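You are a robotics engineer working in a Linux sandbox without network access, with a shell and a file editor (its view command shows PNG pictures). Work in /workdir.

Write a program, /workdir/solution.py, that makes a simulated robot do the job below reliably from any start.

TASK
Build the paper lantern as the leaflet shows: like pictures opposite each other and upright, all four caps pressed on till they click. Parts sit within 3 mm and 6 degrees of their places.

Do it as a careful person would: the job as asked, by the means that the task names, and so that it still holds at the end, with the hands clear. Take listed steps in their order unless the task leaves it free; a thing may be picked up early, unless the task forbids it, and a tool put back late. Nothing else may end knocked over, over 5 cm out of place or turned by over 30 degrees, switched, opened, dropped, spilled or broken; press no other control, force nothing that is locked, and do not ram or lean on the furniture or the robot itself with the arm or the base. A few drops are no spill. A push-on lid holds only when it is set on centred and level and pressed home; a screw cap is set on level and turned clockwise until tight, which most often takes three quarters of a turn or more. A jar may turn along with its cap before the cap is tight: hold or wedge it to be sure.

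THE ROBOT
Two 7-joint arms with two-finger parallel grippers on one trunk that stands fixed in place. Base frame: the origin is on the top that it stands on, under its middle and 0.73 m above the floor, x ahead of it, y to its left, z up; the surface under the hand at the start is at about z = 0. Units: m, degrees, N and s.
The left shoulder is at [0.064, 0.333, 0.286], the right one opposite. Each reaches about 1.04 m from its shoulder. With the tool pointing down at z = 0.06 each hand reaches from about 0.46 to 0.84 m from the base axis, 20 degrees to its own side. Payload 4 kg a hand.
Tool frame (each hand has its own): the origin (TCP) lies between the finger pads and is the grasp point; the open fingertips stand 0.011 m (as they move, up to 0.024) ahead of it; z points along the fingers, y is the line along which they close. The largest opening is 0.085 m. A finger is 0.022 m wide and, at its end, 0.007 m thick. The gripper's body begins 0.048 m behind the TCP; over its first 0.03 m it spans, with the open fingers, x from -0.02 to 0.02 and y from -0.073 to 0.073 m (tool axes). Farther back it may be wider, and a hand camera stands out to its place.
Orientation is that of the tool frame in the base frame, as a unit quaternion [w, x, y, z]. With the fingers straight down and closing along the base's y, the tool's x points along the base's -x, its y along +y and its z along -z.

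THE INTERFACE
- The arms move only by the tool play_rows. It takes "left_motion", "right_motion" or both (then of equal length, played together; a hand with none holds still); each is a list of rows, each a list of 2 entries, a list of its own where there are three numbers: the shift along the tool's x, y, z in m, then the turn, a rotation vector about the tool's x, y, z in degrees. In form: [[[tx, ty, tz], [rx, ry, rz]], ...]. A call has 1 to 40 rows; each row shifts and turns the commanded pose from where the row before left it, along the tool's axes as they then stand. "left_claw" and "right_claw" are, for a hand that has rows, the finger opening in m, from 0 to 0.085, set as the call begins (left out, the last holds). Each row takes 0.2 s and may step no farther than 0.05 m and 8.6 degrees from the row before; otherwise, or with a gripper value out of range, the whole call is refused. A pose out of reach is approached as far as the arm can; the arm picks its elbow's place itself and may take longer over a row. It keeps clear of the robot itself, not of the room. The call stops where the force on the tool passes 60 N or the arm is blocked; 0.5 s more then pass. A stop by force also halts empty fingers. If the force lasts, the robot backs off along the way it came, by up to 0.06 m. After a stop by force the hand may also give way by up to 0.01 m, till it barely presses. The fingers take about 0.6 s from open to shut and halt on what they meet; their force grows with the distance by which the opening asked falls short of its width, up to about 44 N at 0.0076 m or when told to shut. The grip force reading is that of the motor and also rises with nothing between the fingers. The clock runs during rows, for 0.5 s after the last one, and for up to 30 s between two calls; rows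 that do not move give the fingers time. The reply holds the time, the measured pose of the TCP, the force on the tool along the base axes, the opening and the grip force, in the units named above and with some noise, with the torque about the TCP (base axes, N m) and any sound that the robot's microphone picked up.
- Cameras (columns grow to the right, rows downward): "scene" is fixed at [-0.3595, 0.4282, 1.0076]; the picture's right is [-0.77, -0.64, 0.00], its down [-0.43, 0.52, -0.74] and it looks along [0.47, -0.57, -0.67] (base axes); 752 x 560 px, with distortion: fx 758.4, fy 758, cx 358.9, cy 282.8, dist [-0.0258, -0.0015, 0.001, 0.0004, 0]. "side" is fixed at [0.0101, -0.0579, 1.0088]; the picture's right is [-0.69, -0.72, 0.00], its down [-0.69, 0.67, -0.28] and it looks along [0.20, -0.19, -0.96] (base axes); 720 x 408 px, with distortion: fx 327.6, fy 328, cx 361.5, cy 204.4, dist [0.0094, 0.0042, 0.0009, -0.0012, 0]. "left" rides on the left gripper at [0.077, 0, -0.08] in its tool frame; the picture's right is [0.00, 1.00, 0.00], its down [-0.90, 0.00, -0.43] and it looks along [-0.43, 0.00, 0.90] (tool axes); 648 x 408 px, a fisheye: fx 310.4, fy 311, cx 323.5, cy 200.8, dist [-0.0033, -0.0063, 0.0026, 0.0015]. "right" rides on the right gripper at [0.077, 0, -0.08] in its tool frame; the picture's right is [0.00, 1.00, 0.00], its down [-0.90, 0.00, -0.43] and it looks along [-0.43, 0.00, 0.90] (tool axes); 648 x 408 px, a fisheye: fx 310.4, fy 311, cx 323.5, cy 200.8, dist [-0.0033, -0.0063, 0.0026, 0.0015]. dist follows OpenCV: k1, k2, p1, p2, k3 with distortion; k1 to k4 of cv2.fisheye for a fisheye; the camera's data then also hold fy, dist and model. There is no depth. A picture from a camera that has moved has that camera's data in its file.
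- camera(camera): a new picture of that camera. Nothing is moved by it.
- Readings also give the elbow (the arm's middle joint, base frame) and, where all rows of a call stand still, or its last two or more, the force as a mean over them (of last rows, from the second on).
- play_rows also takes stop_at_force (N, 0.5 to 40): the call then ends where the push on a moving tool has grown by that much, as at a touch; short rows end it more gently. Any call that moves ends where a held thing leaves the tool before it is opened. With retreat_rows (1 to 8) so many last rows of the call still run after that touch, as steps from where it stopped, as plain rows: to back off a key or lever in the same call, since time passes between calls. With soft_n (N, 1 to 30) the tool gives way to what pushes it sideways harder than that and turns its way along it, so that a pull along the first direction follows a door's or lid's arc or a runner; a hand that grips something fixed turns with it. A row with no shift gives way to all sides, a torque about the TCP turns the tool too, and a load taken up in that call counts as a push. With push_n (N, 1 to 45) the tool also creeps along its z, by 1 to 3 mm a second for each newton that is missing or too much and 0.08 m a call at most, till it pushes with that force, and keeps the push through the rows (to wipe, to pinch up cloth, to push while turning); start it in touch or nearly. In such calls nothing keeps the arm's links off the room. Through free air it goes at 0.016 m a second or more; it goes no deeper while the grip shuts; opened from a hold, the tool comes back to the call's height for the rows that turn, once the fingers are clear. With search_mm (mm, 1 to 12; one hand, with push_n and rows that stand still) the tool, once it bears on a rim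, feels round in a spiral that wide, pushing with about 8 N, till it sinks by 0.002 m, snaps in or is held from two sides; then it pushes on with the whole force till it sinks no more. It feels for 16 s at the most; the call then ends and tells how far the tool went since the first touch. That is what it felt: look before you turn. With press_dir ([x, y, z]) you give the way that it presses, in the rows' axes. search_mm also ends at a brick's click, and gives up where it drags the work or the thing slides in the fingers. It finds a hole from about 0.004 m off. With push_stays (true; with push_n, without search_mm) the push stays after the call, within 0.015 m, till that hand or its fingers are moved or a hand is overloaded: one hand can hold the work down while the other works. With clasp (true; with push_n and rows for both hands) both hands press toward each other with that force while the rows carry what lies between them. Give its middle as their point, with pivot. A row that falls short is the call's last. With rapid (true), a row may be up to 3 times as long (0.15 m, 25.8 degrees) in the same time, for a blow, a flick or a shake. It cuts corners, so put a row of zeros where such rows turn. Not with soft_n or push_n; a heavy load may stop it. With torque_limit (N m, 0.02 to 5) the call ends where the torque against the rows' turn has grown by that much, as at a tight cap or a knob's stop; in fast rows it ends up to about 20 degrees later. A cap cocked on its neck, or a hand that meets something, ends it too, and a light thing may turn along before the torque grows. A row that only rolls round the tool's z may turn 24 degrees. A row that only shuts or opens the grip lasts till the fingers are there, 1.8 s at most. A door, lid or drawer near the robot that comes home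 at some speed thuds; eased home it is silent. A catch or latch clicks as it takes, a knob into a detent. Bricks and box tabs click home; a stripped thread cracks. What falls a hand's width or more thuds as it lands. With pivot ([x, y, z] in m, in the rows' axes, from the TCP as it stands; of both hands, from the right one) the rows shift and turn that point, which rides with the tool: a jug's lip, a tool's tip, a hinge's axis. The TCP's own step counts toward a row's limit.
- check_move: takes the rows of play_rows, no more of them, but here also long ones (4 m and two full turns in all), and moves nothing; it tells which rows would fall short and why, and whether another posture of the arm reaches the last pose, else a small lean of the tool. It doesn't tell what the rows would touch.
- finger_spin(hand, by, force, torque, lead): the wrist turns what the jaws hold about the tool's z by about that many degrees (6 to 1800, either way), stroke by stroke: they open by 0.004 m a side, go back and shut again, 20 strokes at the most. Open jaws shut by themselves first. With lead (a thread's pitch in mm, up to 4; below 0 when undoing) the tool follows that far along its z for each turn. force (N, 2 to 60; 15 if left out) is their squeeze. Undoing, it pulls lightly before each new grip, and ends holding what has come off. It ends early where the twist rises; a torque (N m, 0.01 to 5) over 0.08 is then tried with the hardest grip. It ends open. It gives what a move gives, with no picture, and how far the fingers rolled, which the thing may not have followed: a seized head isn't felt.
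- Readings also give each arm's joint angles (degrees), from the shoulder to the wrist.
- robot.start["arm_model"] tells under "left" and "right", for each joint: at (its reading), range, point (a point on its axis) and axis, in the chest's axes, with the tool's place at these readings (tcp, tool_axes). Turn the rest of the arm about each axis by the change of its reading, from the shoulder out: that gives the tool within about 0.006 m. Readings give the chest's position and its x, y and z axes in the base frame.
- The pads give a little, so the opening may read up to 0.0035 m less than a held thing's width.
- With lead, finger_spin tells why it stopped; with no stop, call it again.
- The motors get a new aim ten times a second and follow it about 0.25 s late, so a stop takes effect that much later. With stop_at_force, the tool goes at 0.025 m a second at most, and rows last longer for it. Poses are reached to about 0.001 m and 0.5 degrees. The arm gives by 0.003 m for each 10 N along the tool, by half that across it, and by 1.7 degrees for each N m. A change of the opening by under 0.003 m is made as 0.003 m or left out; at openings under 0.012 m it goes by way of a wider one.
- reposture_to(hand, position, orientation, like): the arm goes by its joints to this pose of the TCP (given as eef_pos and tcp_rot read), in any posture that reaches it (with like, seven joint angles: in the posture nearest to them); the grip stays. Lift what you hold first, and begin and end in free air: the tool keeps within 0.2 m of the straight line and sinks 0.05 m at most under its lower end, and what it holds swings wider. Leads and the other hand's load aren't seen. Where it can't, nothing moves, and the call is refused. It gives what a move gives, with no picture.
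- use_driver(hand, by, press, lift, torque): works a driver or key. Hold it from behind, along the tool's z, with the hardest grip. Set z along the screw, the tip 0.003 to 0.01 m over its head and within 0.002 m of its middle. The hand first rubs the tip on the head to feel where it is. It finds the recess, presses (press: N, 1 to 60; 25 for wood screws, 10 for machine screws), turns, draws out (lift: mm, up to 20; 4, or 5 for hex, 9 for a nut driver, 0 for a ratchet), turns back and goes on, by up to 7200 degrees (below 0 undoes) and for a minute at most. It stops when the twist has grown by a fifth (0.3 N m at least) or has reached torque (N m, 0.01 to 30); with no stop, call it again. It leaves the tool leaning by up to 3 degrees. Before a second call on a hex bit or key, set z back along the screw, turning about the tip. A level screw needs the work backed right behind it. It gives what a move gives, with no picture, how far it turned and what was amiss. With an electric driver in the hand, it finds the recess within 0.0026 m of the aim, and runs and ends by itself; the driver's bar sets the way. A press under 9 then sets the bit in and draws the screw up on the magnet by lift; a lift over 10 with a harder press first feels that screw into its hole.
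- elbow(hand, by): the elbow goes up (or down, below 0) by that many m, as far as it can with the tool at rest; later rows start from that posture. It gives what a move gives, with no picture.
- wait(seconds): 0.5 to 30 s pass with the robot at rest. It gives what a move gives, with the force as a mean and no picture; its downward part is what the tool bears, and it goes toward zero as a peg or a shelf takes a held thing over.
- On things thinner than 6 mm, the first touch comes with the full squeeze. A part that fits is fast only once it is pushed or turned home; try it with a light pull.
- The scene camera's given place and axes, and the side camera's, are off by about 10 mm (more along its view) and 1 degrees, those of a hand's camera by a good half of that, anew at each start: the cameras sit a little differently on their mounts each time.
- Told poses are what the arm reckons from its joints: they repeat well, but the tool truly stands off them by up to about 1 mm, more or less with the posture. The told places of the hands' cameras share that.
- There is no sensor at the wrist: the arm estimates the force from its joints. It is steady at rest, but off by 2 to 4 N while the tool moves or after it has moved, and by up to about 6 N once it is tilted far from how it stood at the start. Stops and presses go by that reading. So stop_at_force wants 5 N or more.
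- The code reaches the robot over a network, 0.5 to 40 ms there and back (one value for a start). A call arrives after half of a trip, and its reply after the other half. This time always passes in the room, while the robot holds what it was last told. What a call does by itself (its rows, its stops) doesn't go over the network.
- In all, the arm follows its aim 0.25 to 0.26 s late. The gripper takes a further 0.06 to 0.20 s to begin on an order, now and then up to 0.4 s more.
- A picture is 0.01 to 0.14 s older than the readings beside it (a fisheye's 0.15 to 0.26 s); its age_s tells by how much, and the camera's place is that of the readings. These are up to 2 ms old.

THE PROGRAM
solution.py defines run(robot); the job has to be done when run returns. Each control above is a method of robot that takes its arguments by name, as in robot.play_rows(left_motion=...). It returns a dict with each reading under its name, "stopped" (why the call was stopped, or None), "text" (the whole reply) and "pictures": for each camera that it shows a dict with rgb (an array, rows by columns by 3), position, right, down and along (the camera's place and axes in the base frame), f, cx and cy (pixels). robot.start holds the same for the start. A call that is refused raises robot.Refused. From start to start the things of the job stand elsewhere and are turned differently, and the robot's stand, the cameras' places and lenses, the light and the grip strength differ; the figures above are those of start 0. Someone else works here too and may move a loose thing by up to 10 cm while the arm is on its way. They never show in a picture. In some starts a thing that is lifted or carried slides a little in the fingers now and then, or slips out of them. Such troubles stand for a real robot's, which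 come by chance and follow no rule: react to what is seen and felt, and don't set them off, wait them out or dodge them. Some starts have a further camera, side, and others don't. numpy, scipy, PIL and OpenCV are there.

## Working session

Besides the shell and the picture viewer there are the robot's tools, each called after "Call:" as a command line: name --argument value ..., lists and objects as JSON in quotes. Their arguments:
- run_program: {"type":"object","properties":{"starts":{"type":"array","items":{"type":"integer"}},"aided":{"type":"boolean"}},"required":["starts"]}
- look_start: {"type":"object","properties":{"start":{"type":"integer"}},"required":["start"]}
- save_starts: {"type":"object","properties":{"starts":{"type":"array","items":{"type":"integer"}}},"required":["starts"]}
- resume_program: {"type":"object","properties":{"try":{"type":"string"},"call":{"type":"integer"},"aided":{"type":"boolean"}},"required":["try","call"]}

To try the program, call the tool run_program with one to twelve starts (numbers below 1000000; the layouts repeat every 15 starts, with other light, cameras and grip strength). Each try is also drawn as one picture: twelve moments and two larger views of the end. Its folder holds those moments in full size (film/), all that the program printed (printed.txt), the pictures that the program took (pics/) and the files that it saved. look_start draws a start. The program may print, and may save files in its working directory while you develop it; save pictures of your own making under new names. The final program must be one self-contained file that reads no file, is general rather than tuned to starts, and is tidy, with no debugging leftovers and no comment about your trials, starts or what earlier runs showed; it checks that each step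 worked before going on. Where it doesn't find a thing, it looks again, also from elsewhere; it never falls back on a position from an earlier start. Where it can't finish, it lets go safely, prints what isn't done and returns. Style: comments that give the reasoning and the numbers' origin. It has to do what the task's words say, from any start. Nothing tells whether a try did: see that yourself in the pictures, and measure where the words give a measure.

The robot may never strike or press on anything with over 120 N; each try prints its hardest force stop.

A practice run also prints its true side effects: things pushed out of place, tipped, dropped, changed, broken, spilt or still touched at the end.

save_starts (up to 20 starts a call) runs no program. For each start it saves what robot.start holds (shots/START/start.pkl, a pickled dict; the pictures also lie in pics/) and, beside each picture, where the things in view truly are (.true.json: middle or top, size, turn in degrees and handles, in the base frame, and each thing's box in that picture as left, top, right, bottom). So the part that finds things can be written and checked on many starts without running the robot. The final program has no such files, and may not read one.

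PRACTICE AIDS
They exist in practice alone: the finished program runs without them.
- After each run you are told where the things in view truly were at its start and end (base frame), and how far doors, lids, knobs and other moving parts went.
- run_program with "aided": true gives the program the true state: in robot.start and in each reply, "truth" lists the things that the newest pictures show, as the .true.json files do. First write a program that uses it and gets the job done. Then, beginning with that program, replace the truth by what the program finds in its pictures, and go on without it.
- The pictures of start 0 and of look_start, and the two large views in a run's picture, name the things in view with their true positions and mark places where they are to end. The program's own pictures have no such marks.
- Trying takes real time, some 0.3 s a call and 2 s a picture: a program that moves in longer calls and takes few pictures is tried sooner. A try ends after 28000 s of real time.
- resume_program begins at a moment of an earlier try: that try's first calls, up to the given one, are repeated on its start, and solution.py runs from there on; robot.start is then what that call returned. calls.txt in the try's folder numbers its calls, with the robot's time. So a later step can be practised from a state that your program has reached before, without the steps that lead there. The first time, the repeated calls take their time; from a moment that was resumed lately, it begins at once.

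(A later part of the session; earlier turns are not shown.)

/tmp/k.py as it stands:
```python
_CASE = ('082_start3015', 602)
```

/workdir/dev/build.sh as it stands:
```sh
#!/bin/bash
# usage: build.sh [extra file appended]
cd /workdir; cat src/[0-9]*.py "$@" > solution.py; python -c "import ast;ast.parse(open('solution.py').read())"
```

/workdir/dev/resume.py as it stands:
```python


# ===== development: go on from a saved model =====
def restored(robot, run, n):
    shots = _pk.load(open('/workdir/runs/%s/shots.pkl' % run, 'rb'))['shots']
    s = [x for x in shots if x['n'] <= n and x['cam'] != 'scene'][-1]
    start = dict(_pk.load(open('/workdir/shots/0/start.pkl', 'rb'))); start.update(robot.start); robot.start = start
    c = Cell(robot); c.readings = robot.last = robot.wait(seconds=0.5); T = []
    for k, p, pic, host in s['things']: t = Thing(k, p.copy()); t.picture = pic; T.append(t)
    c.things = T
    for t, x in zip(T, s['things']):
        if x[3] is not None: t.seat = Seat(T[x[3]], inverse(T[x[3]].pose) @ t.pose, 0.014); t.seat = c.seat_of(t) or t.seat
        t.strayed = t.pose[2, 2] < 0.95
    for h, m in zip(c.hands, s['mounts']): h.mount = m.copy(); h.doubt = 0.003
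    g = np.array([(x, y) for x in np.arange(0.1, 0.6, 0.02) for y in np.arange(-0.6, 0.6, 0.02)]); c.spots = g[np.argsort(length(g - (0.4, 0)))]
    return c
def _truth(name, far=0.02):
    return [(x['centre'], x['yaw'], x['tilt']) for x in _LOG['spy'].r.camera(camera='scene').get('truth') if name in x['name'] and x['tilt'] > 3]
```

```bash
cd /workdir && ls && wc -l src/*.py && cat src/65_clasp.py
```

```text
__pycache__
dev
log.txt
pics
runs
shots
solution.py
src
start0
   309 src/10_things.py
   248 src/20_arms.py
   464 src/30_vision.py
   239 src/40_plans.py
   310 src/50_hands.py
   460 src/60_cell.py
   336 src/65_clasp.py
   456 src/70_job.py
  2822 total


# ----------------------------------------------------------------------------- standing a panel up

LEANS = np.arange(-70, 71, 10)      # of a clasping hand, about the line between the fingertips
APART = 0.035       # so far beside the panel, one hand can come or go without the other
# The tool, from where its fingers bear. It is splayed a little, so that they bear near their tips.
FLANK = turn('y', 2) @ turn('z', 180) @ DOWN @ shift(0.011, 0, 0.002 - fingertips(0))
# A leaning panel's foot, from the foot of a wall 26 mm high; x points away from that. At 5 degrees it
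# cannot tip back, and takes a fifth of its weight in friction from the table.
PROPPED = shift(PANEL_THICK / 2 + BASE_TOP * np.tan(np.radians(5))) @ turn('y', -5)
TWISTS = np.array([(-20, 10), (-10, 20), (20, -10), (10, -20), (-30, 0), (0, 30), (30, 0), (0, -30)])


def between(start, end, count):
    """So many states of a clasp, evenly from one to another."""
    step = step_between(start[0], end[0])
    return [(start[0] @ nudge(share * step), *(a + share * (b - a) for a, b in zip(start[1:], end[1:])))
            for share in np.linspace(0, 1, count)]


class Clasp:
    """One way to stand up a panel that has fallen flat, where no finger can get under it.

    The shut fingers of both hands press their sides on two opposite edges, near one end. The panel
    is lifted and swung down. It is too thin to stand alone, so it is leant on a side of the base
    or of a rack, where one hand can take it as usual.
    A hub is a pose midway between the fingertips, with x toward the left hand and z up. A state
    is a hub, the leans of both hands, and the gap asked for between fingers and panel.
    """

    def __init__(self, cell, panel, yaw, inset, height, flip):
        self.cell, self.thing, self.seat, self.height = cell, panel, None, height
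        self.span, side = (PANEL_HEIGHT, PANEL_WIDTH) if yaw else (PANEL_WIDTH, PANEL_HEIGHT)
        self.hang = side - inset        # from the line between the fingertips to the edge that it will stand on
        self.line = shift(z=PANEL_HEIGHT / 2) @ turn('y', yaw) @ shift(z=side / 2 - inset) @ turn('z', flip)
        self.hub, self.sense = panel.pose @ self.line @ turn('x', -self.tilt), np.sign(self.tilt)
        self.landing = None             # the panel's pose when it leans
        self.beside = None              # the hub at which it hangs just off that place; it is swung down over this
        self.first = self.ready = self.twisted = None       # leans: at the table, and at both ends of a twist
        self.range = None               # by so many degrees both hands can turn on from ready
        self.state = None               # as last commanded

    @property
    def tilt(self):
        """Degrees by which the panel is swung out from hanging straight down."""
        line = self.thing.pose @ self.line
        return np.degrees(np.arctan2(line[2, 1], line[2, 2]))

    @property
    def swing(self):
        return self.over(self.beside)

    @property
    def leant(self):
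        """The hub at which the panel is let go."""
        return on_table(*(self.landing @ self.line)[:2, 3], yaw_of(self.beside), self.beside[2, 3])

    @property
    def cost(self):
        """Mainly the degrees by which the panel has to slip between the fingers, as it creeps toward their tips."""
        slip = abs(self.tilt) - self.range - self.sense * np.mean(self.first - self.ready)
        return (slip + 0.3 * length(self.first - self.ready) + 15 * (self.twisted == self.ready).any()
                + np.dot(apart(self.hub, self.swing), (50, 0.1)))

    def tools(self, hub, leans, gap):
        return [hub @ turn('x', lean) @ turn('z', yaw) @ shift(self.span / 2 + gap) @ FLANK
                for lean, yaw in zip(leans, (0, 180))]

    def over(self, hub):
        """A level hub over another, at the height at which the panel is carried and swung."""
        return on_table(*hub[:2, 3], yaw_of(hub), self.height)

    # ---------------------------------------------------------------------------------- planning

    def free(self, leans, *stops):
        """For each left lean with each right one, whether both arms are free at all stops, each a hub and a gap."""
        free, balls = np.ones([len(some) for some in leans], bool), hand_balls(0)
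        for hub, gap in stops:
            arms = []
            for axis, hand, tools in zip((1, 0), self.cell.hands, self.tools(hub, leans, gap)):
                allowed = hand.room([self.thing], planning=True).allows(tools, balls, 0)
                free &= np.expand_dims(allowed & ~np.array([hand.avoids(tool) for tool in tools]), axis)
                arms.append(hand.arm.balls(hand.arm.solve(tools), balls))
            if not free.any():
                break
            (left, radii), (right, _) = arms
            for at in map(tuple, np.argwhere(free)):
                free[at] = (length(left[at[0], :, None] - right[at[1]]) - radii[:, None] - radii).min() > 0.005
        return free

    def pairs(self, *stops):
        """The leans of both hands that are free at all stops."""
        return {tuple(pair) for pair in LEANS[np.argwhere(self.free(np.array([LEANS] * 2), *stops))].tolist()}

    def clear(self, lines):
        """How far the panel is from other things, for poses of the line between the fingertips."""
        skin = carry(inverse(self.line), self.thing.skin(0.006))
        return gaps_to(self.cell.hands[0].room([self.thing]).things, carry(lines, skin), 0, table=False).min(-1)

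    def firsts(self):
        """The leans with which the hands can come down to the panel as it lies."""
        high, balls = self.over(self.hub), hand_balls(0)
        pairs = self.pairs(*((shift(z=z) @ self.hub, 0.004) for z in (0.003, 0.05)), (high, 0), (high, APART))
        hands = {pair: carry(np.array(self.tools(self.hub, pair, 0.004)), balls[:, :3]) for pair in pairs}
        return [np.array(pair) for pair in sorted(pairs) if max(map(abs, pair)) <= 50
                and gaps_to([self.thing], hands[pair], balls[:, 3], table=False).min() > -0.002]

    def spots(self):
        """Takes on each place where the panel can be swung down beside a wall and leant on it."""
        for host, yaw, facing in itertools.product((t for t in self.cell.things if t.seats), QUARTERS, (-90, 90)):
            out, along, _ = np.abs(turn('z', yaw)[:3, :3] @ host.solids[0].half)
            for aside in np.linspace(0.02 - along, along - 0.02, int(along / 0.02)):
                wall, hung = host.pose @ turn('z', yaw) @ shift(out, aside), turn('z', facing) @ shift(z=self.hang)
                self.landing, self.beside = wall @ PROPPED @ hung @ inverse(self.line), wall @ shift(0.016) @ hung
                lines = [self.beside, wall @ PROPPED @ shift(0.002) @ hung,
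                         *self.swing @ turn('x', self.sense * np.linspace(-10, 100, 7))]
                if abs(wrap(yaw_of(self.beside) - yaw_of(self.hub))) < 100 and self.clear(np.array(lines)).min() > 0:
                    yield

    def options(self):
        """For each spot, its best few ways, as copies of this clasp. The carry is not tested here."""
        firsts = self.firsts()
        for _ in self.spots() if firsts else ():
            lasts = self.pairs((self.beside, 0), (self.leant, 0.008), (self.over(self.leant), 0.008))
            ways = [copy.copy(self) for _ in self.swings(firsts, lasts)] if lasts else []
            yield from sorted(ways, key=lambda way: way.cost)[:12:4]

    def swings(self, firsts, lasts):
        """Takes on each way to swing the panel down that ends in leans among the lasts.

        The panel may come down by 20 degrees more than is needed, so their turn has to be able to end early.
        """
        swung = self.pairs((self.swing, 0))
        for self.ready, self.range in itertools.product(map(np.array, swung), (30, 40, 50, 60)):
            way = [tuple(self.ready - self.sense * turned) for turned in range(0, self.range + 1, 10)]
            twisted = [pair for pair in self.ready + TWISTS if tuple(pair) in swung]
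            if twisted and swung.issuperset(way) and lasts.issuperset(way[-3:]):
                self.twisted = twisted[0]
                self.first = min(firsts, key=lambda pair: length(pair - self.ready - 20 * self.sense))
                yield

    def carried(self):
        """States from over the lying panel to where it is swung."""
        return between((self.over(self.hub), self.first, 0), (self.swing, self.ready, 0), 9)

    def can_carry(self):
        """On the way the hands take their new leans, and the panel may turn with either of them."""
        states, tilt = self.carried()[1:], self.tilt
        lines = np.array([hub @ turn('x', tilt + leans - self.first) for hub, leans, _ in states])
        return self.clear(lines).min() > 0.002 and all(self.free(leans[:, None], (hub, 0)) for hub, leans, _ in states)

    # ------------------------------------------------------------------------------------ moving

    def rows(self, states):
        ways = zip(*(self.tools(*state) for state in states))
        return {f'{hand.side}_motion': rows_through(way) for hand, way in zip(self.cell.hands, ways)}

    def can_follow(self, states):
        return 'every row is in reach' in self.cell.robot.check_move(**self.rows(states))['text']

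    def move(self, hub=None, leans=None, gap=None):
        """Moves both hands as one. The arms are soft, so the squeeze is set by the gap that is asked for."""
        start = self.state
        self.state = end = tuple(old if new is None else new for old, new in zip(start, (hub, leans, gap)))
        step = step_between(start[0], end[0])
        count = int(max(length(step[:3]) / 0.008, np.degrees(length(step[3:])) / 2.5,
                        np.abs(end[1] - start[1]).max() / 3, abs(end[2] - start[2]) / 0.004))
        if self.cell.call('play_rows', **self.rows(between(start, end, min(count, 36) + 2) + [end] * 2))['stopped']:
            raise Trouble(f'the hands were stopped at the panel: {self.cell.readings["stopped"]}')

    @property
    def squeeze(self):
        """The force with which the hands press toward each other."""
        left, right = (np.array(hand.reading('contact_force')) for hand in self.cell.hands)
        return (left - right) @ self.state[0][:3, 0] / 2

    @property
    def slack(self):
        """By how much the fingers are farther apart than the panel is wide."""
        left, right = (place_of(hand.tool @ inverse(FLANK)) for hand in self.cell.hands)
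        return (left - right) @ self.state[0][:3, 0] - self.span

    def come(self):
        """Brings the hands over the panel, one after the other, and looks whether it is still there."""
        cell, last = self.cell, self.ready - self.sense * self.range
        self.state = self.over(self.hub), self.first, APART
        stops = [self.state, (self.hub, self.first, 0), *self.carried(), (self.swing, self.twisted, 0),
                 *between((self.swing, self.ready, 0), (self.swing, last, 0), 4), (self.leant, last, 0)]
        try:
            for hand, tool in zip(cell.hands, self.tools(*self.state)):
                hand.go(tool, 0, alone=hand is cell.hands[0])
                hand.settle(tool)
            if not self.can_follow(stops):
                raise OutOfReach('the arms cannot clasp the panel that way')
        except OutOfReach:
            for hand, tool in zip(cell.hands, self.tools(*self.state)):
                hand.barred.append(tool)
            raise
        if not cell.verify([hand.steady_look() for hand in cell.hands], self.thing):
            raise Trouble('the panel is not where it was')
        self.hub = self.thing.pose @ self.line @ turn('x', -self.tilt)

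    def take(self):
        """Sets the fingers down beside the panel, and closes in till they stop coming and 4 mm more on each side."""
        self.move(gap=0.005)
        self.move(shift(z=0.015) @ self.hub)
        for hand, tool in zip(self.cell.hands, self.tools(self.hub, self.first, 0.005)):
            hand.settle(shift(z=0.008) @ tool)
            hand.creep(shift(z=-0.006) @ tool, 2)
        self.state = self.hub, self.first, 0.005
        while self.slack - 2 * self.state[2] < 0.008 or self.slack > 0.002:
            if self.slack < -0.004 or self.squeeze > 15:
                raise Trouble('the panel is not between the hands')
            self.move(gap=self.state[2] - 0.001)

    def look(self, expected):
        """Finds how the clasped panel hangs, and where the fingers have crept to on it."""
        panel, hub, views = self.thing, self.state[0], [hand.look() for hand in self.cell.hands]
        ways = [(hub @ turn('x', tilt) @ inverse(self.line), (0.001, 0.003, 0.003, 8, 2, 2), 12)
                for tilt in (expected, *self.sense * np.arange(-10, 155, 12))]
        if best_fit(views, [panel], self.cell.things, ways, ways[0][0] @ self.line, bonus=0.03) < 0.4:
            raise Trouble('the panel is not between the hands')
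        self.line = inverse(panel.pose) @ hub @ turn('x', self.tilt)

    def can_end(self, leans):
        """Whether the hands can turn on to these leans and then bring the panel to its spot."""
        hubs = self.swing, self.beside, self.leant
        return self.free(leans[:, None], *((hub, 0) for hub in hubs)) and self.can_follow(
            [*between(self.state, (self.swing, leans, 0), 4), *((hub, leans, 0) for hub in hubs[1:])])

    def swing_down(self):
        """Friction keeps the clasped panel from swinging down, and the wrists can turn it part of the way only.

        But while the hands twist against each other their frictions cancel, and under a squeeze of
        7 N it sinks by about 20 degrees a stroke; if not, the squeeze is eased. Tells whether it hangs down.
        """
        self.look(self.tilt + np.mean(self.ready - self.first))
        for _ in range(8):
            before, last = self.tilt, self.ready - self.tilt
            if abs(before) < 4 or abs(before) < self.range + 20 and self.can_end(last):
                self.move(leans=last)
                self.look(0)
                break
            while self.squeeze > 6.5 and self.state[2] < -0.002:
                self.move(gap=self.state[2] + 0.0005)
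            self.move(leans=self.twisted)
            self.move(leans=self.ready)
            self.look(before - 20 * self.sense)
            if abs(before - self.tilt) < 8 and self.state[2] < -0.0012:
                self.move(gap=self.state[2] + 0.0005)
        return abs(self.tilt) < 5

    def lean(self):
        """Brings the foot down beside the wall. The top then goes on, and the wall's edge tilts the panel."""
        down = shift(z=0.003 - self.thing.lowest)
        self.move(down @ self.swing)
        self.move(down @ self.over(self.leant))
        self.move(shift(z=-0.003) @ self.state[0])
        self.thing.pose = self.landing
        self.cell.doubted = self.thing.middle

    def stand_up(self):
        self.cell.doubted = self.thing.middle
        self.come()
        try:
            self.take()
            self.move(self.over(self.hub))
            self.move(self.swing, self.ready)
            if not self.swing_down():
                self.cell.hands[0].barred.append(self.tools(self.swing, self.ready, 0)[0])
                self.move(leans=self.ready)
                self.move(self.over(self.hub), self.first)
                self.move(shift(z=0.012) @ self.hub)
                raise Trouble('the panel would not swing down and was laid back')
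            self.lean()
        finally:
            self.move(gap=0.008)
            self.move(self.over(self.state[0]))


def clasps(cell, panel):
    """The ways to stand a panel up: on its foot, or else on a side, from where one hand can still turn it upright.

    The fingers bear at least 25 mm from its middle; with less, its weight does not swing it down.
    """
    for yaw, inset in ((0, 0.02), (90, 0.02), (-90, 0.02), (0, 0.04)):
        options = [option for way in itertools.product((0.15, 0.23), (0, 180))
                   for option in Clasp(cell, panel, yaw, inset, *way).options()]
        yield from filter(Clasp.can_carry, sorted(options, key=lambda option: option.cost))


@contextlib.contextmanager
def supposed(thing, pose):
    """Has a thing lie elsewhere for the time of a plan."""
    before, thing.pose = thing.pose, pose
    try:
        yield
    finally:
        thing.pose = before


def ways_to_drag(hand, panel, slide):
    """Stacks of tool poses that come down on a panel, take it through a stack of moves and rise; best first.

    The open fingertips just span the frame's side bars. So the paper is spared, and the panel turns with the hand.
    """
    leans = np.repeat([0, 15, -15, 30, -30, 45, -45], 2)
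    tools = on_table(*panel.middle[:2], yaw_of(panel.pose)) @ turn('z', [90, -90] * 7) @ DOWN @ turn('y', leans)
    tools = tools @ shift(z=-fingertips(FULLY_OPEN))
    tools[:, 2, 3] += PANEL_THICK + 0.011 * np.abs(np.sin(np.radians(leans)))       # a leaning finger bears on its edge
    propped = shift(z=panel.middle[2] - PANEL_THICK / 2 + abs(panel.pose[2, 0]) * PANEL_WIDTH / 2)
    stops = np.array([shift(z=0.05) @ propped, *propped @ slide, slide[-1], shift(z=0.06) @ slide[-1]])
    ways = stops @ tools[:, None]
    return ways[hand.room([panel], planning=True).allows(ways, hand_balls(FULLY_OPEN), 0).all(1)]


def drags(cell, panel):
    """Drags that would give the hands more choice of clasps, best first: the panel's end pose, a hand and its way."""
    middle, others, found = panel.middle[:2], cell.hands[0].room([panel]).things, []
    skin = carry(panel.pose, panel.skin(0.01))
    least = min(0.003, gaps_to(others, skin, 0, table=False).min() - 0.002)         # it may slide along a wall
    for by, yaw in itertools.product(cell.spots[::2] - middle, range(-60, 61, 20)):
        if length(by) < 0.35:
            slide = np.array([on_table(*middle + share * by, share * yaw) @ shift(*-middle)
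                              for share in np.linspace(0, 1, 12)])
            end = panel.laid_flat(slide[-1] @ panel.pose)
            if (gaps_to(others, carry(end, panel.skin()), 0, table=False).min() > 0.012
                    and gaps_to(others, carry(slide, skin), 0, table=False).min() > least):
                with supposed(panel, end):
                    choice = sum(len(Clasp(cell, panel, 0, 0.02, 0.23, flip).firsts()) for flip in (0, 180))
                ways = [(hand, way) for hand in cell.hands if choice for way in ways_to_drag(hand, panel, slide)]
                if ways:
                    hand, way = min(ways, key=lambda pair: lean_of(pair[1][0]))
                    found.append((np.log(choice) - 5 * length(by), end, hand, way))
    return [drag for _, *drag in sorted(found, key=lambda entry: -entry[0])]
```

```bash
cd /workdir && cat src/70_job.py; cat dev/case.sh dev/show.sh
```

```text
# --------------------------------------------------------------------------------------- building

# The leaflet's steps: the kind of part, its picture, and which of the base's seats for that kind it takes.
STEPS = [('candle', None, [0]), ('post', None, [0, 1, 2, 3]), ('panel', 'toadstool', [0, 2]), ('panel', 'fir', [1, 3]),
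         ('crown', None, [0]), ('cap', None, [0, 1, 2, 3])]
# How a part may be off between the pads, which leave it free in their own plane only.
IN_HAND = (0.0007, 0.0003, 0.001, 0.3, 1.2, 0)
TURNED = (0.001, 0.0003, 0.0005, 0.3, 4, 0)         # its height is known by touch
SHIFTED = (0.0015, 0.0003, 0.0015, 0.3, 0.3, 0)     # its turn was seen by the other hand
SLID = (0.004, 0.0003, 0.006, 0.3, 6, 0)
# Where a part is tried in turn, along the tool's x and y. The second try is set on the rim on purpose: that
# tells how far the part has slid (a panel is spared it, as the other hand sees that). The camera judges x
# less well, as it looks at the part from that side.
RETRIES = [(0, 0), (0, 0.007), (0, 0), (0.0015, 0), (-0.0015, 0), (0, 0.0012), (0, -0.0012), (0.003, 0), (-0.003, 0)]
PATIENCE = 30       # mishaps after which the job is given up


class Builder:
    def __init__(self, cell):
        self.cell, self.base = cell, cell.base
        self.clicked = []           # caps that were heard to click
        self.silent = []            # caps, once for each press that gave no click
        self.move = None            # the move under way
        self.aim = None             # the tool pose that it is making for
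        self.refused_by = []        # hosts that the part in hand would not go into
        self.misses = 0             # how often in a row a part seemed to be out of its place
        self.missed = []            # parts in the lantern, once for each time that they were gone for in vain

    def build(self):
        for _ in range(PATIENCE):
            try:
                self.recover()
                while self.undone():
                    self.advance()
                return self.check_lantern()
            except Trouble as trouble:
                print('Going on after this:', trouble)
                self.note(trouble)
        raise Stuck('too many things went wrong')

    def undone(self):
        """The steps that are not done, each as a name, its loose parts and its free seats."""
        taken, steps = [thing.seat for thing in self.cell.things], []
        for kind, picture, numbers in STEPS:
            seats = [self.base.seats[kind][number] for number in numbers]
            parts = [part for part in self.cell.all(kind) if part.picture == picture]
            placed = [part for part in parts if part.seat in seats]
            if kind == 'cap' and (unpressed := [cap for cap in placed if not cap.built_in]):
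                steps.append(('press the caps', unpressed, []))
            if len(placed) < len(seats):
                steps.append((' '.join(filter(None, ('put in', str(len(seats) - len(placed)), picture, kind))),
                              [part for part in parts if part not in placed],
                              [seat for seat in seats if seat not in taken]))
        return steps

    def advance(self):
        _, parts, seats = self.undone()[0]
        if not parts:
            raise Stuck('a part is missing')
        if not seats:
            return self.press(parts[0])
        for part in self.cell.family(self.base)[1:]:
            part.built_in |= part.kind != 'cap' and part.seat in self.base.seats[part.kind]
        move = self.move = self.choose(parts, seats)
        if move.hand.held is None:
            self.fetch(move)
        self.deliver(move)
        self.move = None
        self.check_part(move)

    # ------------------------------------------------------------------------------ choosing

    def choose(self, parts, seats):
        """The next move. A part that has strayed or sits askew comes first, as it may be in the way of the rest."""
        cell = self.cell
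        held = [[hand.held] for hand in cell.hands if hand.held is not None]
        first = [part for part in parts if part.host is self.base or part.strayed]
        for some in held or [[part] for part in first] + [[part for part in parts if part not in first]]:
            if some and some[0].host is self.base and self.missed.count(some[0]) > 2:
                self.leave(some[0], seats)
            if some and (move := self.plan(some, seats, some[0] in parts)):
                return move
        part = (held or [first or parts])[0][0]
        if self.refused_by or any(hand.barred for hand in cell.hands):
            for failures in (self.refused_by, *(hand.barred for hand in cell.hands)):
                failures.clear()
            raise Trouble(f'every way with the {part.kind} has failed once')
        if part.host is self.base:
            self.leave(part, seats)
        if not part.strayed:
            part.strayed = True
            raise Trouble(f'none of the usual grips serves for the {part.kind}')
        if part.kind == 'panel' and not held:
            if clasp := self.clasp_for(part, seats):
                clasp.stand_up()
                raise Trouble('the panel had to be stood up')
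            if self.drag(part, seats):
                cell.lose(part)
                raise Trouble('the panel had to be dragged to where both hands reach it')
        if part.host is None and not held and self.shove(part):
            cell.lose(part)
            raise Trouble(f'the {part.kind} lay awkwardly and had to be pushed aside')
        raise Stuck(f'neither arm can bring the {part.kind} to its place')

    def leave(self, part, seats):
        """Gives up on a part that seems askew in the lantern; the last check tells whether it really is."""
        part.seat = min(seats, key=lambda seat: length(place_of(seat.pose) - part.place))
        raise Trouble(f'the {part.kind} cannot be gripped again and stays as it is')

    def plan(self, parts, seats, wanted):
        """A move straight into the lantern if there is one, else to where the part can be gripped anew."""
        move = best_move(self.cell.hands, parts, seats) if wanted and self.base not in self.refused_by else None
        for further in (1, 2) if wanted else (0,):
            move = move or next(filter(None, (self.way_down(part, seats, further) for part in parts)), None)
        return move

    def way_down(self, part, seats=(), further=0, upright=False):
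        """The best move that sets a part down outside the lantern, or None.

        If further is given, so many more moves at most have to bring it on to one of the seats. A
        post that lies awkwardly needs two: it is laid where it can be stood up in its rack.
        """
        spare = [seat for seat in self.cell.spare_seats(part) if seat.host not in self.refused_by
                 and (seat.pose[2, 2] > 0.9 or not upright)]
        moves = filter(None, (next(moves, None) for moves in offers_for(self.cell.hands, part, spare)))
        moves = sorted(moves, key=lambda move: move.cost + 90 * (move.goal[2, 2] < 0.9)
                       + 150 * length(place_of(move.goal) - part.place))
        return next((move for move in moves
                     if (not further or self.leads_on(move, seats, further)) and move.path() is not None), None)

    def leads_on(self, move, seats, further):
        """Whether a part could go on to one of the seats from where a move leaves it."""
        cell, things, there = self.cell, self.cell.things, Thing(move.thing.kind, move.landing, move.seat)
        cell.things, there.strayed = [there if thing is move.thing else thing for thing in things], move.thing.strayed
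        onward = (self.way_down(there, seats, further - 1, upright=True) if further > 1
                  else best_move(cell.hands, [there], seats))
        cell.things = things
        return onward is not None

    def clasp_for(self, panel, seats):
        """The best way to stand a panel up so that it can go on to one of the seats, or None."""
        return next((clasp for clasp in clasps(self.cell, panel)
                     if self.leads_on(clasp, seats, 1) or self.leads_on(clasp, seats, 2)), None)

    # ----------------------------------------------------------------------------- one part

    def drag(self, panel, seats):
        """Drags a panel to where it can be clasped, and tells whether there was a way to do so.

        The push is 7 N, as the force reading is off by up to 4 N on the move.
        """
        for end, hand, way in drags(self.cell, panel)[:8]:
            with supposed(panel, end):
                if not self.clasp_for(panel, seats):
                    continue
            try:
                hand.go(way[0], FULLY_OPEN)
            except OutOfReach:
                continue
            if hand.can_follow(way):
                self.cell.doubted = panel.middle
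                if hand.feel(shift(z=-0.015) @ way[1], 6):
                    hand.play(rows_through([way[1], *spaced(way[1:-2], 0.005, 2)]), push_n=7,
                              press_dir=(-hand.tool[2, :3]).tolist())
                    panel.pose = end
                    self.cell.doubted = panel.middle
                hand.straight(shift(z=0.06) @ hand.tool, 0.015)
                return True
        return False

    def shove(self, part):
        """Pushes a part to where the hands have more room, and tells whether there was a way to do so."""
        for push, hand in itertools.product(pushes_for(self.cell.hands, part, self.cell.table), self.cell.hands):
            for over, behind, *_, end, risen in ways_to_push(hand, part, push)[:4]:
                try:
                    hand.go(over, 0)
                except OutOfReach:
                    continue
                if hand.can_follow([behind, end, risen]):
                    self.cell.doubted = part.place
                    if not hand.feel(behind, 8):
                        hand.feel(end, 10)
                    hand.straight(shift(z=0.05) @ hand.tool, 0.015)
                    return True
        return False

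    def fetch(self, move):
        cell, hand, thing, handling = self.cell, move.hand, move.thing, HANDLING[move.thing.kind]
        self.aim = thing.pose @ move.grip
        hand.go(self.aim @ shift(z=-handling.standoff), opening_for(thing))
        views, group = [hand.steady_look()], cell.family(thing.host or thing)
        score = best_fit(views, group, cell.things, [(group[0].pose, STEADY, 5), (group[0].pose, FLAT, 12)])
        if thing.host:
            ways = [(thing.pose, PLAY.get(thing.kind, SNUG), 5)]
            score = min(score, best_fit(views, [thing], cell.things, ways, thing.pose) + 0.15)
        # A poor picture must not outweigh a second look for ever.
        if score < 0.5 / (1 + 0.5 * self.misses) and filling(views, group, cell.things)[1] > SPECK:
            self.misses += 1
            if thing.strayed and thing.host is None:        # it may lie in another attitude than was thought
                cell.lose(thing)
            raise Trouble(f'the {thing.kind} is not where it was')
        self.misses, self.aim = 0, thing.pose @ move.grip
        pick, rise = self.aim, lift_height(thing)
        if not hand.can_follow([pick, shift(z=rise) @ pick]):
            raise OutOfReach(f'the {hand.side} arm cannot take the {thing.kind} that way')
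        path = move.path()
        if path is None or not hand.can_follow([pick, *thinned(np.vstack(path)), move.goal @ move.grip]):
            self.aim = move.goal @ move.grip
            raise OutOfReach(f'the {hand.side} arm cannot bring the {thing.kind} to its place that way')
        hand.settle(pick @ shift(z=-handling.standoff + 0.015))
        if hand.feel(pick, 8):
            hand.barred.append(pick)
            raise Trouble(f'the fingers met something on their way to the {thing.kind}')
        hand.settle(pick)
        back = thing.host and Move(hand, thing, move.grip, thing.seat, inverse(thing.seat.pose) @ thing.pose, 0)
        hand.grasp(thing, move.grip)
        hand.straight(shift(z=rise) @ hand.tool, 0.015)
        self.look_at_held(hand)
        if back and apart(move.grip, hand.grip)[0] > 0.015:     # half of the hold is gone: it would fall on the way
            hand.straight(shift(z=rise) @ back.goal @ hand.grip, 0.005)
            self.deliver(back)
            raise Trouble(f'the {thing.kind} had slid in the fingers and was put back')

    def fit_held(self, hand, views, touched):
        """Fits the held part to its own hand's picture, and tells whether all looks as it was thought to be.

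        The camera sees the plane of the pads edge-on, so a slide and a turn look much alike. They
        are told apart only once the part has touched down, and given a free rein only then, or
        when the picture does not fit at all.
        """
        things, thing, before, frame = self.cell.things, hand.held, hand.held.pose, hand.pads
        turned = frame @ turn('y', (0, -5, 5, -12, 12, -25, 25, -45, 45)) @ inverse(frame) @ before
        if touched:
            score = best_fit(views, [thing], things, [(pose, TURNED, 12) for pose in turned[:5]], frame, 0.05, 0.9)
        else:
            slid = (*turned[3:], shift(z=-0.005) @ before, shift(z=-0.014) @ before) * (thing.kind != 'cap')
            ways = [(before, IN_HAND, 6)] + [(pose, SLID, 12) for pose in slid]
            score = best_fit(views, [thing], things, ways, frame, 0.25, 0.5)
        return score > 0.85 and near(before, thing.pose, 0.003, 2)

    def fit_face(self, hand, views):
        """Has the other hand look at a held panel's face. One that has turned would prise the posts apart.

        The two arms agree to about 2 mm only, so what is found counts only if it is farther off
        than that, and the holding hand's own picture then has the last word on the shift.
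        """
        panel, frame = hand.held, hand.pads
        if view := hand.other.view_of_face(panel):
            face = Thing('panel', panel.pose, solids=face_of(panel.picture))
            things = [face if thing is panel else thing for thing in self.cell.things]
            turned = frame @ turn('y', (0, -10, 10, -20, 20, -32, 32)) @ inverse(frame) @ panel.pose
            ways = [(shift(z=z) @ pose, SLID, 12) for z in (0, -0.014, -0.028, 0.014, 0.028) for pose in turned]
            best_fit([view], [face], things, ways, frame, bonus=0.02)
            score = best_fit([view], [face], things, [(face.pose, SLID, 6)], frame)
            if score > 0.4 and not near(panel.pose, face.pose, 0.003, 1.5):
                best_fit(views, [panel], self.cell.things, [(face.pose, SHIFTED, 6)], frame)

    def look_at_held(self, hand, host=None, touched=False):
        """Corrects how the held part sits in the fingers and, in the same picture, where its host stands."""
        cell, thing, views = self.cell, hand.held, [hand.steady_look()]
        as_thought = self.fit_held(hand, views, touched)
        if thing.kind == 'panel' and (host is not None or not as_thought):
            self.fit_face(hand, views)
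        hand.grip = inverse(thing.pose) @ hand.tool
        if host is not None:
            ways = [(host.pose, (0.001, 0.001, 0, 0, 0, 0.5), 6), (host.pose, FLAT, 12)]
            group = cell.family(host)
            if filling(views, group, cell.things)[1] > SPECK and best_fit(
                    views, group, cell.things, ways, bonus=0.25) < 0.35 / (1 + self.misses):
                self.misses += 1
                raise Trouble(f'the {host.kind} is not where it was')

    def deliver(self, move):
        hand, thing, handling = move.hand, move.thing, HANDLING[move.thing.kind]
        self.aim, clicks = move.goal @ hand.grip, self.cell.clicks
        self.check_hold(move)
        hand.go(shift(z=move.seat.entry + handling.hover) @ self.aim)
        self.check_hold(move)
        self.put_in(move)
        hand.held, thing.pose, thing.seat = None, move.landing, move.seat
        self.refused_by, self.misses = [], 0
        hand.set_fingers(handling.width + 0.014)
        hand.straight(hand.tool @ shift(z=-handling.standoff), 0.02)
        if thing.kind == 'cap' and thing.host is self.base and self.cell.clicks > clicks:
            self.clicked.append(thing)

    def check_hold(self, move):
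        """Fingers that have closed further hold a cap by its dome, where it tilts: it has to be gripped anew."""
        if move.thing.kind == 'cap' and move.seat.host and move.hand.reading('opening') < move.hand.gripped - 0.0008:
            self.refused_by.append(move.seat.host)
            raise Trouble('the cap has slid in the fingers')

    def put_in(self, move):
        """Lowers the held part into its seat until it touches. One that stops early is lifted and tried again.

        A cap is let go just above the bead of its pin, and pressed afterwards. A panel that catches by
        one corner turns in the fingers from about 6 N on and would prise the posts apart, so it creeps in.
        """
        hand, thing, seat, handling = move.hand, move.thing, move.seat, HANDLING[move.thing.kind]
        end = 0.003 if thing.kind == 'cap' and seat.host is self.base else (move.landing - move.goal)[2, 3] - 0.004
        for attempt, offset in enumerate(RETRIES):
            if attempt != 1:
                self.look_at_held(hand, seat.host, attempt > 1)
            elif thing.kind == 'panel':
                continue
            home = shift(*hand.tool[:2, :2] @ offset) @ move.goal @ hand.grip
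            hand.settle(shift(z=seat.entry + handling.hover) @ home)
            stopped = handling.sag > 0.01 and hand.feel(shift(z=seat.entry + 0.011) @ home, 8)
            if not stopped:
                hand.settle(shift(z=seat.entry + 0.011) @ home)
                stopped = thing.kind == 'panel' and hand.creep(shift(z=seat.entry - 0.007) @ home, 3 + 0.5 * attempt)
            if not stopped:
                hand.feel(shift(z=end) @ home, handling.push)
            height = thing.place[2] - move.goal[2, 3]
            if seat.host is None or height < min(0.7 * seat.entry, handling.hover):
                return
            if height > seat.entry - 0.005:         # it stands on the rim, which tells how far it has slid
                end -= max(0, height - seat.entry) * (end < 0)
                thing.pose = shift(z=seat.entry - height) @ thing.pose
                hand.grip, height = inverse(thing.pose) @ hand.tool, seat.entry
            hand.straight(shift(z=seat.entry + handling.hover - height) @ hand.tool, 0.015)
        self.refused_by.append(seat.host)
        raise Trouble(f'the {thing.kind} does not go into the {seat.host.kind}')

    def press(self, cap):
        """Presses a cap home with the shut fingertips: in a grip it would ride up between the pads.

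        A cap clicks at 14 to 21 N and sinks by 1.3 mm as it does. The arm gives about 0.6 mm for each newton.
        """
        cell, top = self.cell, cap.place + (0, 0, CAP_HEIGHT)
        hands = sorted(cell.hands, key=lambda hand: length(place_of(hand.tool) - top))
        hand = next((hand for hand in hands if hand.aim_at(top, fingertips(0) + 0.025, 0)), None)
        if hand is None:
            raise Stuck('neither arm can press a cap')
        tool = hand.tool
        edge = np.clip(-0.05 * tool[2, :2], -0.007, 0.007)      # a leaning hand presses with its lower edge
        tool[:3, 3] = top - tool[:3, :3] @ (*edge, fingertips(0))
        hand.play([STILL] * 3, 0)
        hand.settle(shift(z=0.016) @ tool)
        clicks, sunk = cell.clicks, 0
        hand.feel(shift(z=0.005) @ tool, 8)
        hand.play([STILL] * 3)
        at_rest = hand.reading('contact_force')[2]
        while sunk < 0.04 and hand.tool[2, 3] > tool[2, 3] - 0.006:
            aim = tool.copy()
            aim[2, 3], sunk = hand.tool[2, 3] - 0.003, sunk + 0.003
            hand.play(rows_through([hand.tool, aim]) + [STILL] * 2)
            if cell.clicks > clicks and cap not in self.clicked:
                self.clicked.append(cap)
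            if hand.reading('contact_force')[2] - at_rest > (24 if cap in self.clicked else 38):
                break
        bare = hand.tool[2, 3] < tool[2, 3] - 0.006
        hand.straight(shift(z=sunk + 0.03) @ hand.tool, 0.015)
        self.silent += [cap] * (cap not in self.clicked)
        cap.built_in = cap in self.clicked or self.silent.count(cap) > 2
        if not cap.built_in:
            cell.doubted = cap.place
            if bare:
                cell.lose(cap)
            raise Trouble('the fingers met no cap' if bare else 'a cap did not click')

    # ------------------------------------------------------------------------------- checks

    def check_part(self, move):
        """Looks at a part that was let go, from above and from its outer side."""
        cell, thing, views = self.cell, move.thing, [move.hand.steady_look()]
        cell.doubted = thing.place
        if thing.kind == 'cap' and thing.host is None:      # let go from over the table, it may roll or tip
            cell.lose(thing)
            return cell.review(thing.place)
        if thing.host is self.base:
            x, y, _ = thing.middle - self.base.place
            outward = np.degrees(np.arctan2(y, x)) if np.hypot(x, y) > 0.02 else 180
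            views += filter(None, [move.hand.view_of(thing.middle, 0.15, 45, outward)])
        checked = [thing.host] * (thing.host is not None) + [thing] * (thing not in self.clicked)
        if not all(cell.verify(views, each) for each in checked):
            raise Trouble(f'the {thing.kind} is not where it was put')
        if move.seat.host is self.base and thing.seat is not move.seat:
            raise Trouble(f'the {thing.kind} does not sit right')
        cell.doubted = None

    def check_lantern(self):
        """Looks at the finished lantern from two corners, and gives what is amiss."""
        cell = self.cell
        views = cell.look_round(self.base.place + (0, 0, 0.1), 0.17, yaw_of(self.base.pose) + np.array([45, 225]), 55)
        amiss = ['a cap was not heard to click' for cap in cell.all('cap') if cap not in self.clicked]
        for part in cell.family(self.base):
            filled, pixels = filling(views, [part], cell.things)
            if pixels > SPECK and filled < 0.4 and part.kind != 'candle':     # the candle stands in the shade
                amiss.append(f'a {part.kind} does not show in its place')
            if part.host is self.base and not stands_in(part, part.seat):
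                amiss.append(f'a {part.kind} sits askew')
            picture, upright = picture_on(views, part, cell.things) if part.kind == 'panel' else (None, 0)
            if picture not in (None, part.picture) or upright < -6:
                amiss.append(f'the place of an upright {part.picture} shows something else')
        return amiss

    # ------------------------------------------------------------------------------ mishaps

    def note(self, trouble):
        """Learns from a move that failed: a pose is not tried again, or its place is looked at."""
        if self.move is not None and isinstance(trouble, OutOfReach):
            self.move.hand.barred.append(self.aim)
        elif self.move is not None:
            self.cell.doubted = self.move.thing.middle
            self.missed += [self.move.thing] * (self.move.thing.host is self.base)

    def recover(self):
        """Takes the hand out of the work the way that it came in, and brings the model up to date."""
        cell, move, self.move = self.cell, self.move, None
        if move is not None:
            hand, handling = move.hand, HANDLING[move.thing.kind]
            if hand.held is None:
                hand.set_fingers(max(hand.reading('opening'), handling.width + 0.014))
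            ways_out = [hand.tool @ shift(z=-0.06)] * (hand.held is None) + [shift(z=0.03) @ hand.tool]
            free = hand.room().allows(np.array(ways_out), hand.tool_balls(), 0)
            if free.any():
                hand.straight(ways_out[free.argmax()], 0.015)
        if cell.doubted is not None or cell.lost:
            cell.review(cell.lost[0][0].place if cell.doubted is None else cell.doubted)

    def put_away(self):
        """Sets down what is still in a hand: in a spare place, or else wherever it touches first."""
        for hand in self.cell.hands:
            try:
                self.refused_by = []
                if hand.held is not None and (move := self.way_down(hand.held)):
                    self.deliver(move)
            except Trouble as trouble:
                print('While setting a part down:', trouble)
            if hand.held is not None:
                hand.held = None
                hand.feel(shift(z=-hand.tool[2, 3]) @ hand.tool, 8)
                hand.set_fingers(hand.reading('opening') + 0.014)
                hand.straight(hand.tool @ shift(z=-0.06))


def run(robot):
    cell, builder = Cell(robot), None
    try:
        cell.survey()
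        cell.inspect('post')
        cell.inspect('panel')
        builder = Builder(cell)
        amiss = builder.build()
        print('Not done: ' + ', '.join(amiss) if amiss else 'The lantern is built.')
    except Exception as reason:         # whatever ended the job, the hands have to let go safely
        print('Cannot finish:', reason)
        print('Not done:', ', '.join(step[0] for step in builder.undone()) if builder else 'all steps')
    try:
        if builder:
            builder.put_away()
        for hand in cell.hands:
            hand.park()
    except Trouble as trouble:
        print('The hands could not be taken clear:', trouble)
#!/bin/bash
cd /workdir; echo "_CASE = ('$1', $2)" > /tmp/k.py; dev/build.sh dev/trace.py dev/resume.py dev/exp15.py /tmp/k.py
#!/bin/bash
d=$(ls -d /workdir/runs/* | tail -1); [ -n "$1" ] && d=$(ls -d /workdir/runs/$1*)
grep -v "^END\|^ *$\|find panel\|stops so far\|review\|find cap\|on_crown\|look panel\|confirm\|go swing_down\|hand out of reach" $d/printed.txt | cut -c1-150
```

```bash
cd /workdir && dev/case.sh 082_start3009 533 && cat dev/exp15.py | head -60
```

```text
# ===== development: go on from a fallen panel =====
import glob as _gl
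PATIENCE = 4
import time as _tm
_T0 = _tm.time()
def _panel_truth(p):
    T = [x for x in _LOG['spy'].r.camera(camera='scene').get('truth') or [] if ' panel' in x['name']]
    return [(x['centre'], x['yaw'], x['tilt']) for x in T if length(p.middle - x['centre']) < 0.08]
def _moved(r, s, *a, **k):
    who = _sys._getframe(2).f_code.co_name
    if who != 'take': print('   [%d] go %s gap %.1f leans %s z %.3f F %.1f slack %.1f' % (_LOG['spy'].n, who, s.state[2] * 1e3, s.state[1], s.state[0][2, 3], s.squeeze, s.slack * 1e3), _panel_truth(s.thing) if who == 'stand_up' and s.state[2] > 0.006 else '')
_wrap(Clasp, 'move', _moved)
_wrap(Clasp, 'look', lambda r, s, *a: print('   tilt %.1f line %s' % (s.tilt, np.round(place_of(s.line) * 1e3, 1))))
_stand = Clasp.stand_up
def _standing(s):
    print('CLASP', s.span, s.height, round(s.cost), s.first, s.ready, s.twisted, s.range, place_of(s.beside), 'tilt', s.tilt)
    try: _stand(s)
    finally: print('   truth', _vs(s.thing))
Clasp.stand_up = _standing
def _run(robot):
    run, n = _CASE; print('CASE', run, n)
    cell = restored(robot, run, n)
    _, _, pose, half = _pk.load(open('/workdir/dev/lay/lay%d.pkl' % (int(run.split('start')[1]) % 15), 'rb'))
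    cell.table = Thing('table', pose, solids=[block((*(2 * half[:2]), FILM), (0, 0, -FILM), 'table')]); cell.border = [border_of(cell.table, cell.the('leaflet'))]
    g = np.array([(x, y) for x in np.arange(-0.2, 1, 0.02) for y in np.arange(-0.6, 0.6, 0.02)])
    g = g[(half[:2] - np.abs(carry(inverse(pose), np.c_[g, 0 * g[:, 0]])[:, :2])).min(1) > 0.07]; cell.spots = g[np.argsort(length(g - (0.4, 0)))]
    if run == '034_start0': cell.the('leaflet').pose = cell.the('leaflet').pose @ turn('z', 180); cell.border = [border_of(cell.table, cell.the('leaflet'))]
    for t in cell.things:
        if t.host is cell.base: cell.take_seat(t); t.built_in = t.kind != 'cap'
    fallen = [t for t in cell.all('panel') if t.host is None and t.picture != 'gone']
    for t in fallen: t.strayed = True; cell.lose(t)
    b = Builder(cell); undone = b.undone
    def some():
        if _tm.time() - _T0 > 900: raise Stuck('TIME')
        if all(t.host is cell.base and t.seat in cell.base.seats['panel'] for t in fallen) and _sys._getframe(1).f_code.co_name == 'build': raise Stuck('DONE')
        L = [(s[0], [p for p in s[1] if p in fallen], s[2]) for s in undone() if any(p in fallen for p in s[1])]
        return L
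    b.undone = some
    try: print(b.build())
    except Stuck as e: print('STUCK', e)
```

Call:
resume_program --try "082_start3009" --call 533 --aided true

```text
start 3009: the program ran to its end; ended at 1587 s after 611 calls; force stops 0; side effects: none; picture: runs/091_start3009/film.png
truly, at the start (base frame, m): lantern base middle [0.512, -0.057, 0.013], turned -75.0 degrees; battery candle middle [0.661, -0.127, 0.036], turned -7.0 degrees; grooved post middle [0.309, 0.137, 0.095], turned 73.0 degrees; grooved post middle [0.324, 0.185, 0.095], turned 163.0 degrees; grooved post middle [0.338, 0.233, 0.095], turned 73.0 degrees; grooved post middle [0.353, 0.281, 0.095], turned -17.0 degrees; toadstool panel middle [0.438, -0.26, 0.071], turned 93.0 degrees; fir panel middle [0.394, -0.263, 0.071], turned 93.0 degrees; toadstool panel middle [0.304, -0.268, 0.071], turned 93.0 degrees; fir panel middle [0.349, -0.265, 0.071], turned 93.0 degrees; crown frame middle [0.487, 0.253, 0.006], turned 8.0 degrees; post cap middle [0.615, 0.299, 0.011], turned 11.0 degrees; post cap middle [0.547, 0.127, 0.011], turned 114.0 degrees; post cap middle [0.6, 0.102, 0.011], turned -14.0 degrees; post cap middle [0.493, 0.08, 0.011], turned 6.0 degrees; panel rack middle [0.373, -0.264, 0.014], turned 93.0 degrees
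truly, at the end (base frame, m): lantern base middle [0.512, -0.057, 0.013], turned -75.0 degrees; battery candle middle [0.511, -0.057, 0.052], turned 10.0 degrees; grooved post middle [0.442, -0.016, 0.097], turned -76.0 degrees; grooved post middle [0.554, 0.014, 0.097], turned -164.0 degrees; grooved post middle [0.583, -0.098, 0.097], turned 104.0 degrees; grooved post middle [0.471, -0.128, 0.097], turned 15.0 degrees; toadstool panel middle [0.528, -0.112, 0.091], turned 15.0 degrees; fir panel middle [0.391, -0.263, 0.071], turned 94.0 degrees; toadstool panel middle [0.498, -0.001, 0.091], turned 15.0 degrees; fir panel middle [0.346, -0.266, 0.071], turned 94.0 degrees; crown frame middle [0.487, 0.253, 0.006], turned 8.0 degrees; post cap middle [0.615, 0.299, 0.011], turned 11.0 degrees; post cap middle [0.547, 0.127, 0.011], turned 114.0 degrees; post cap middle [0.6, 0.102, 0.011], turned -14.0 degrees; post cap middle [0.493, 0.08, 0.011], turned 6.0 degrees; panel rack middle [0.371, -0.264, 0.014], turned 94.0 degrees
```

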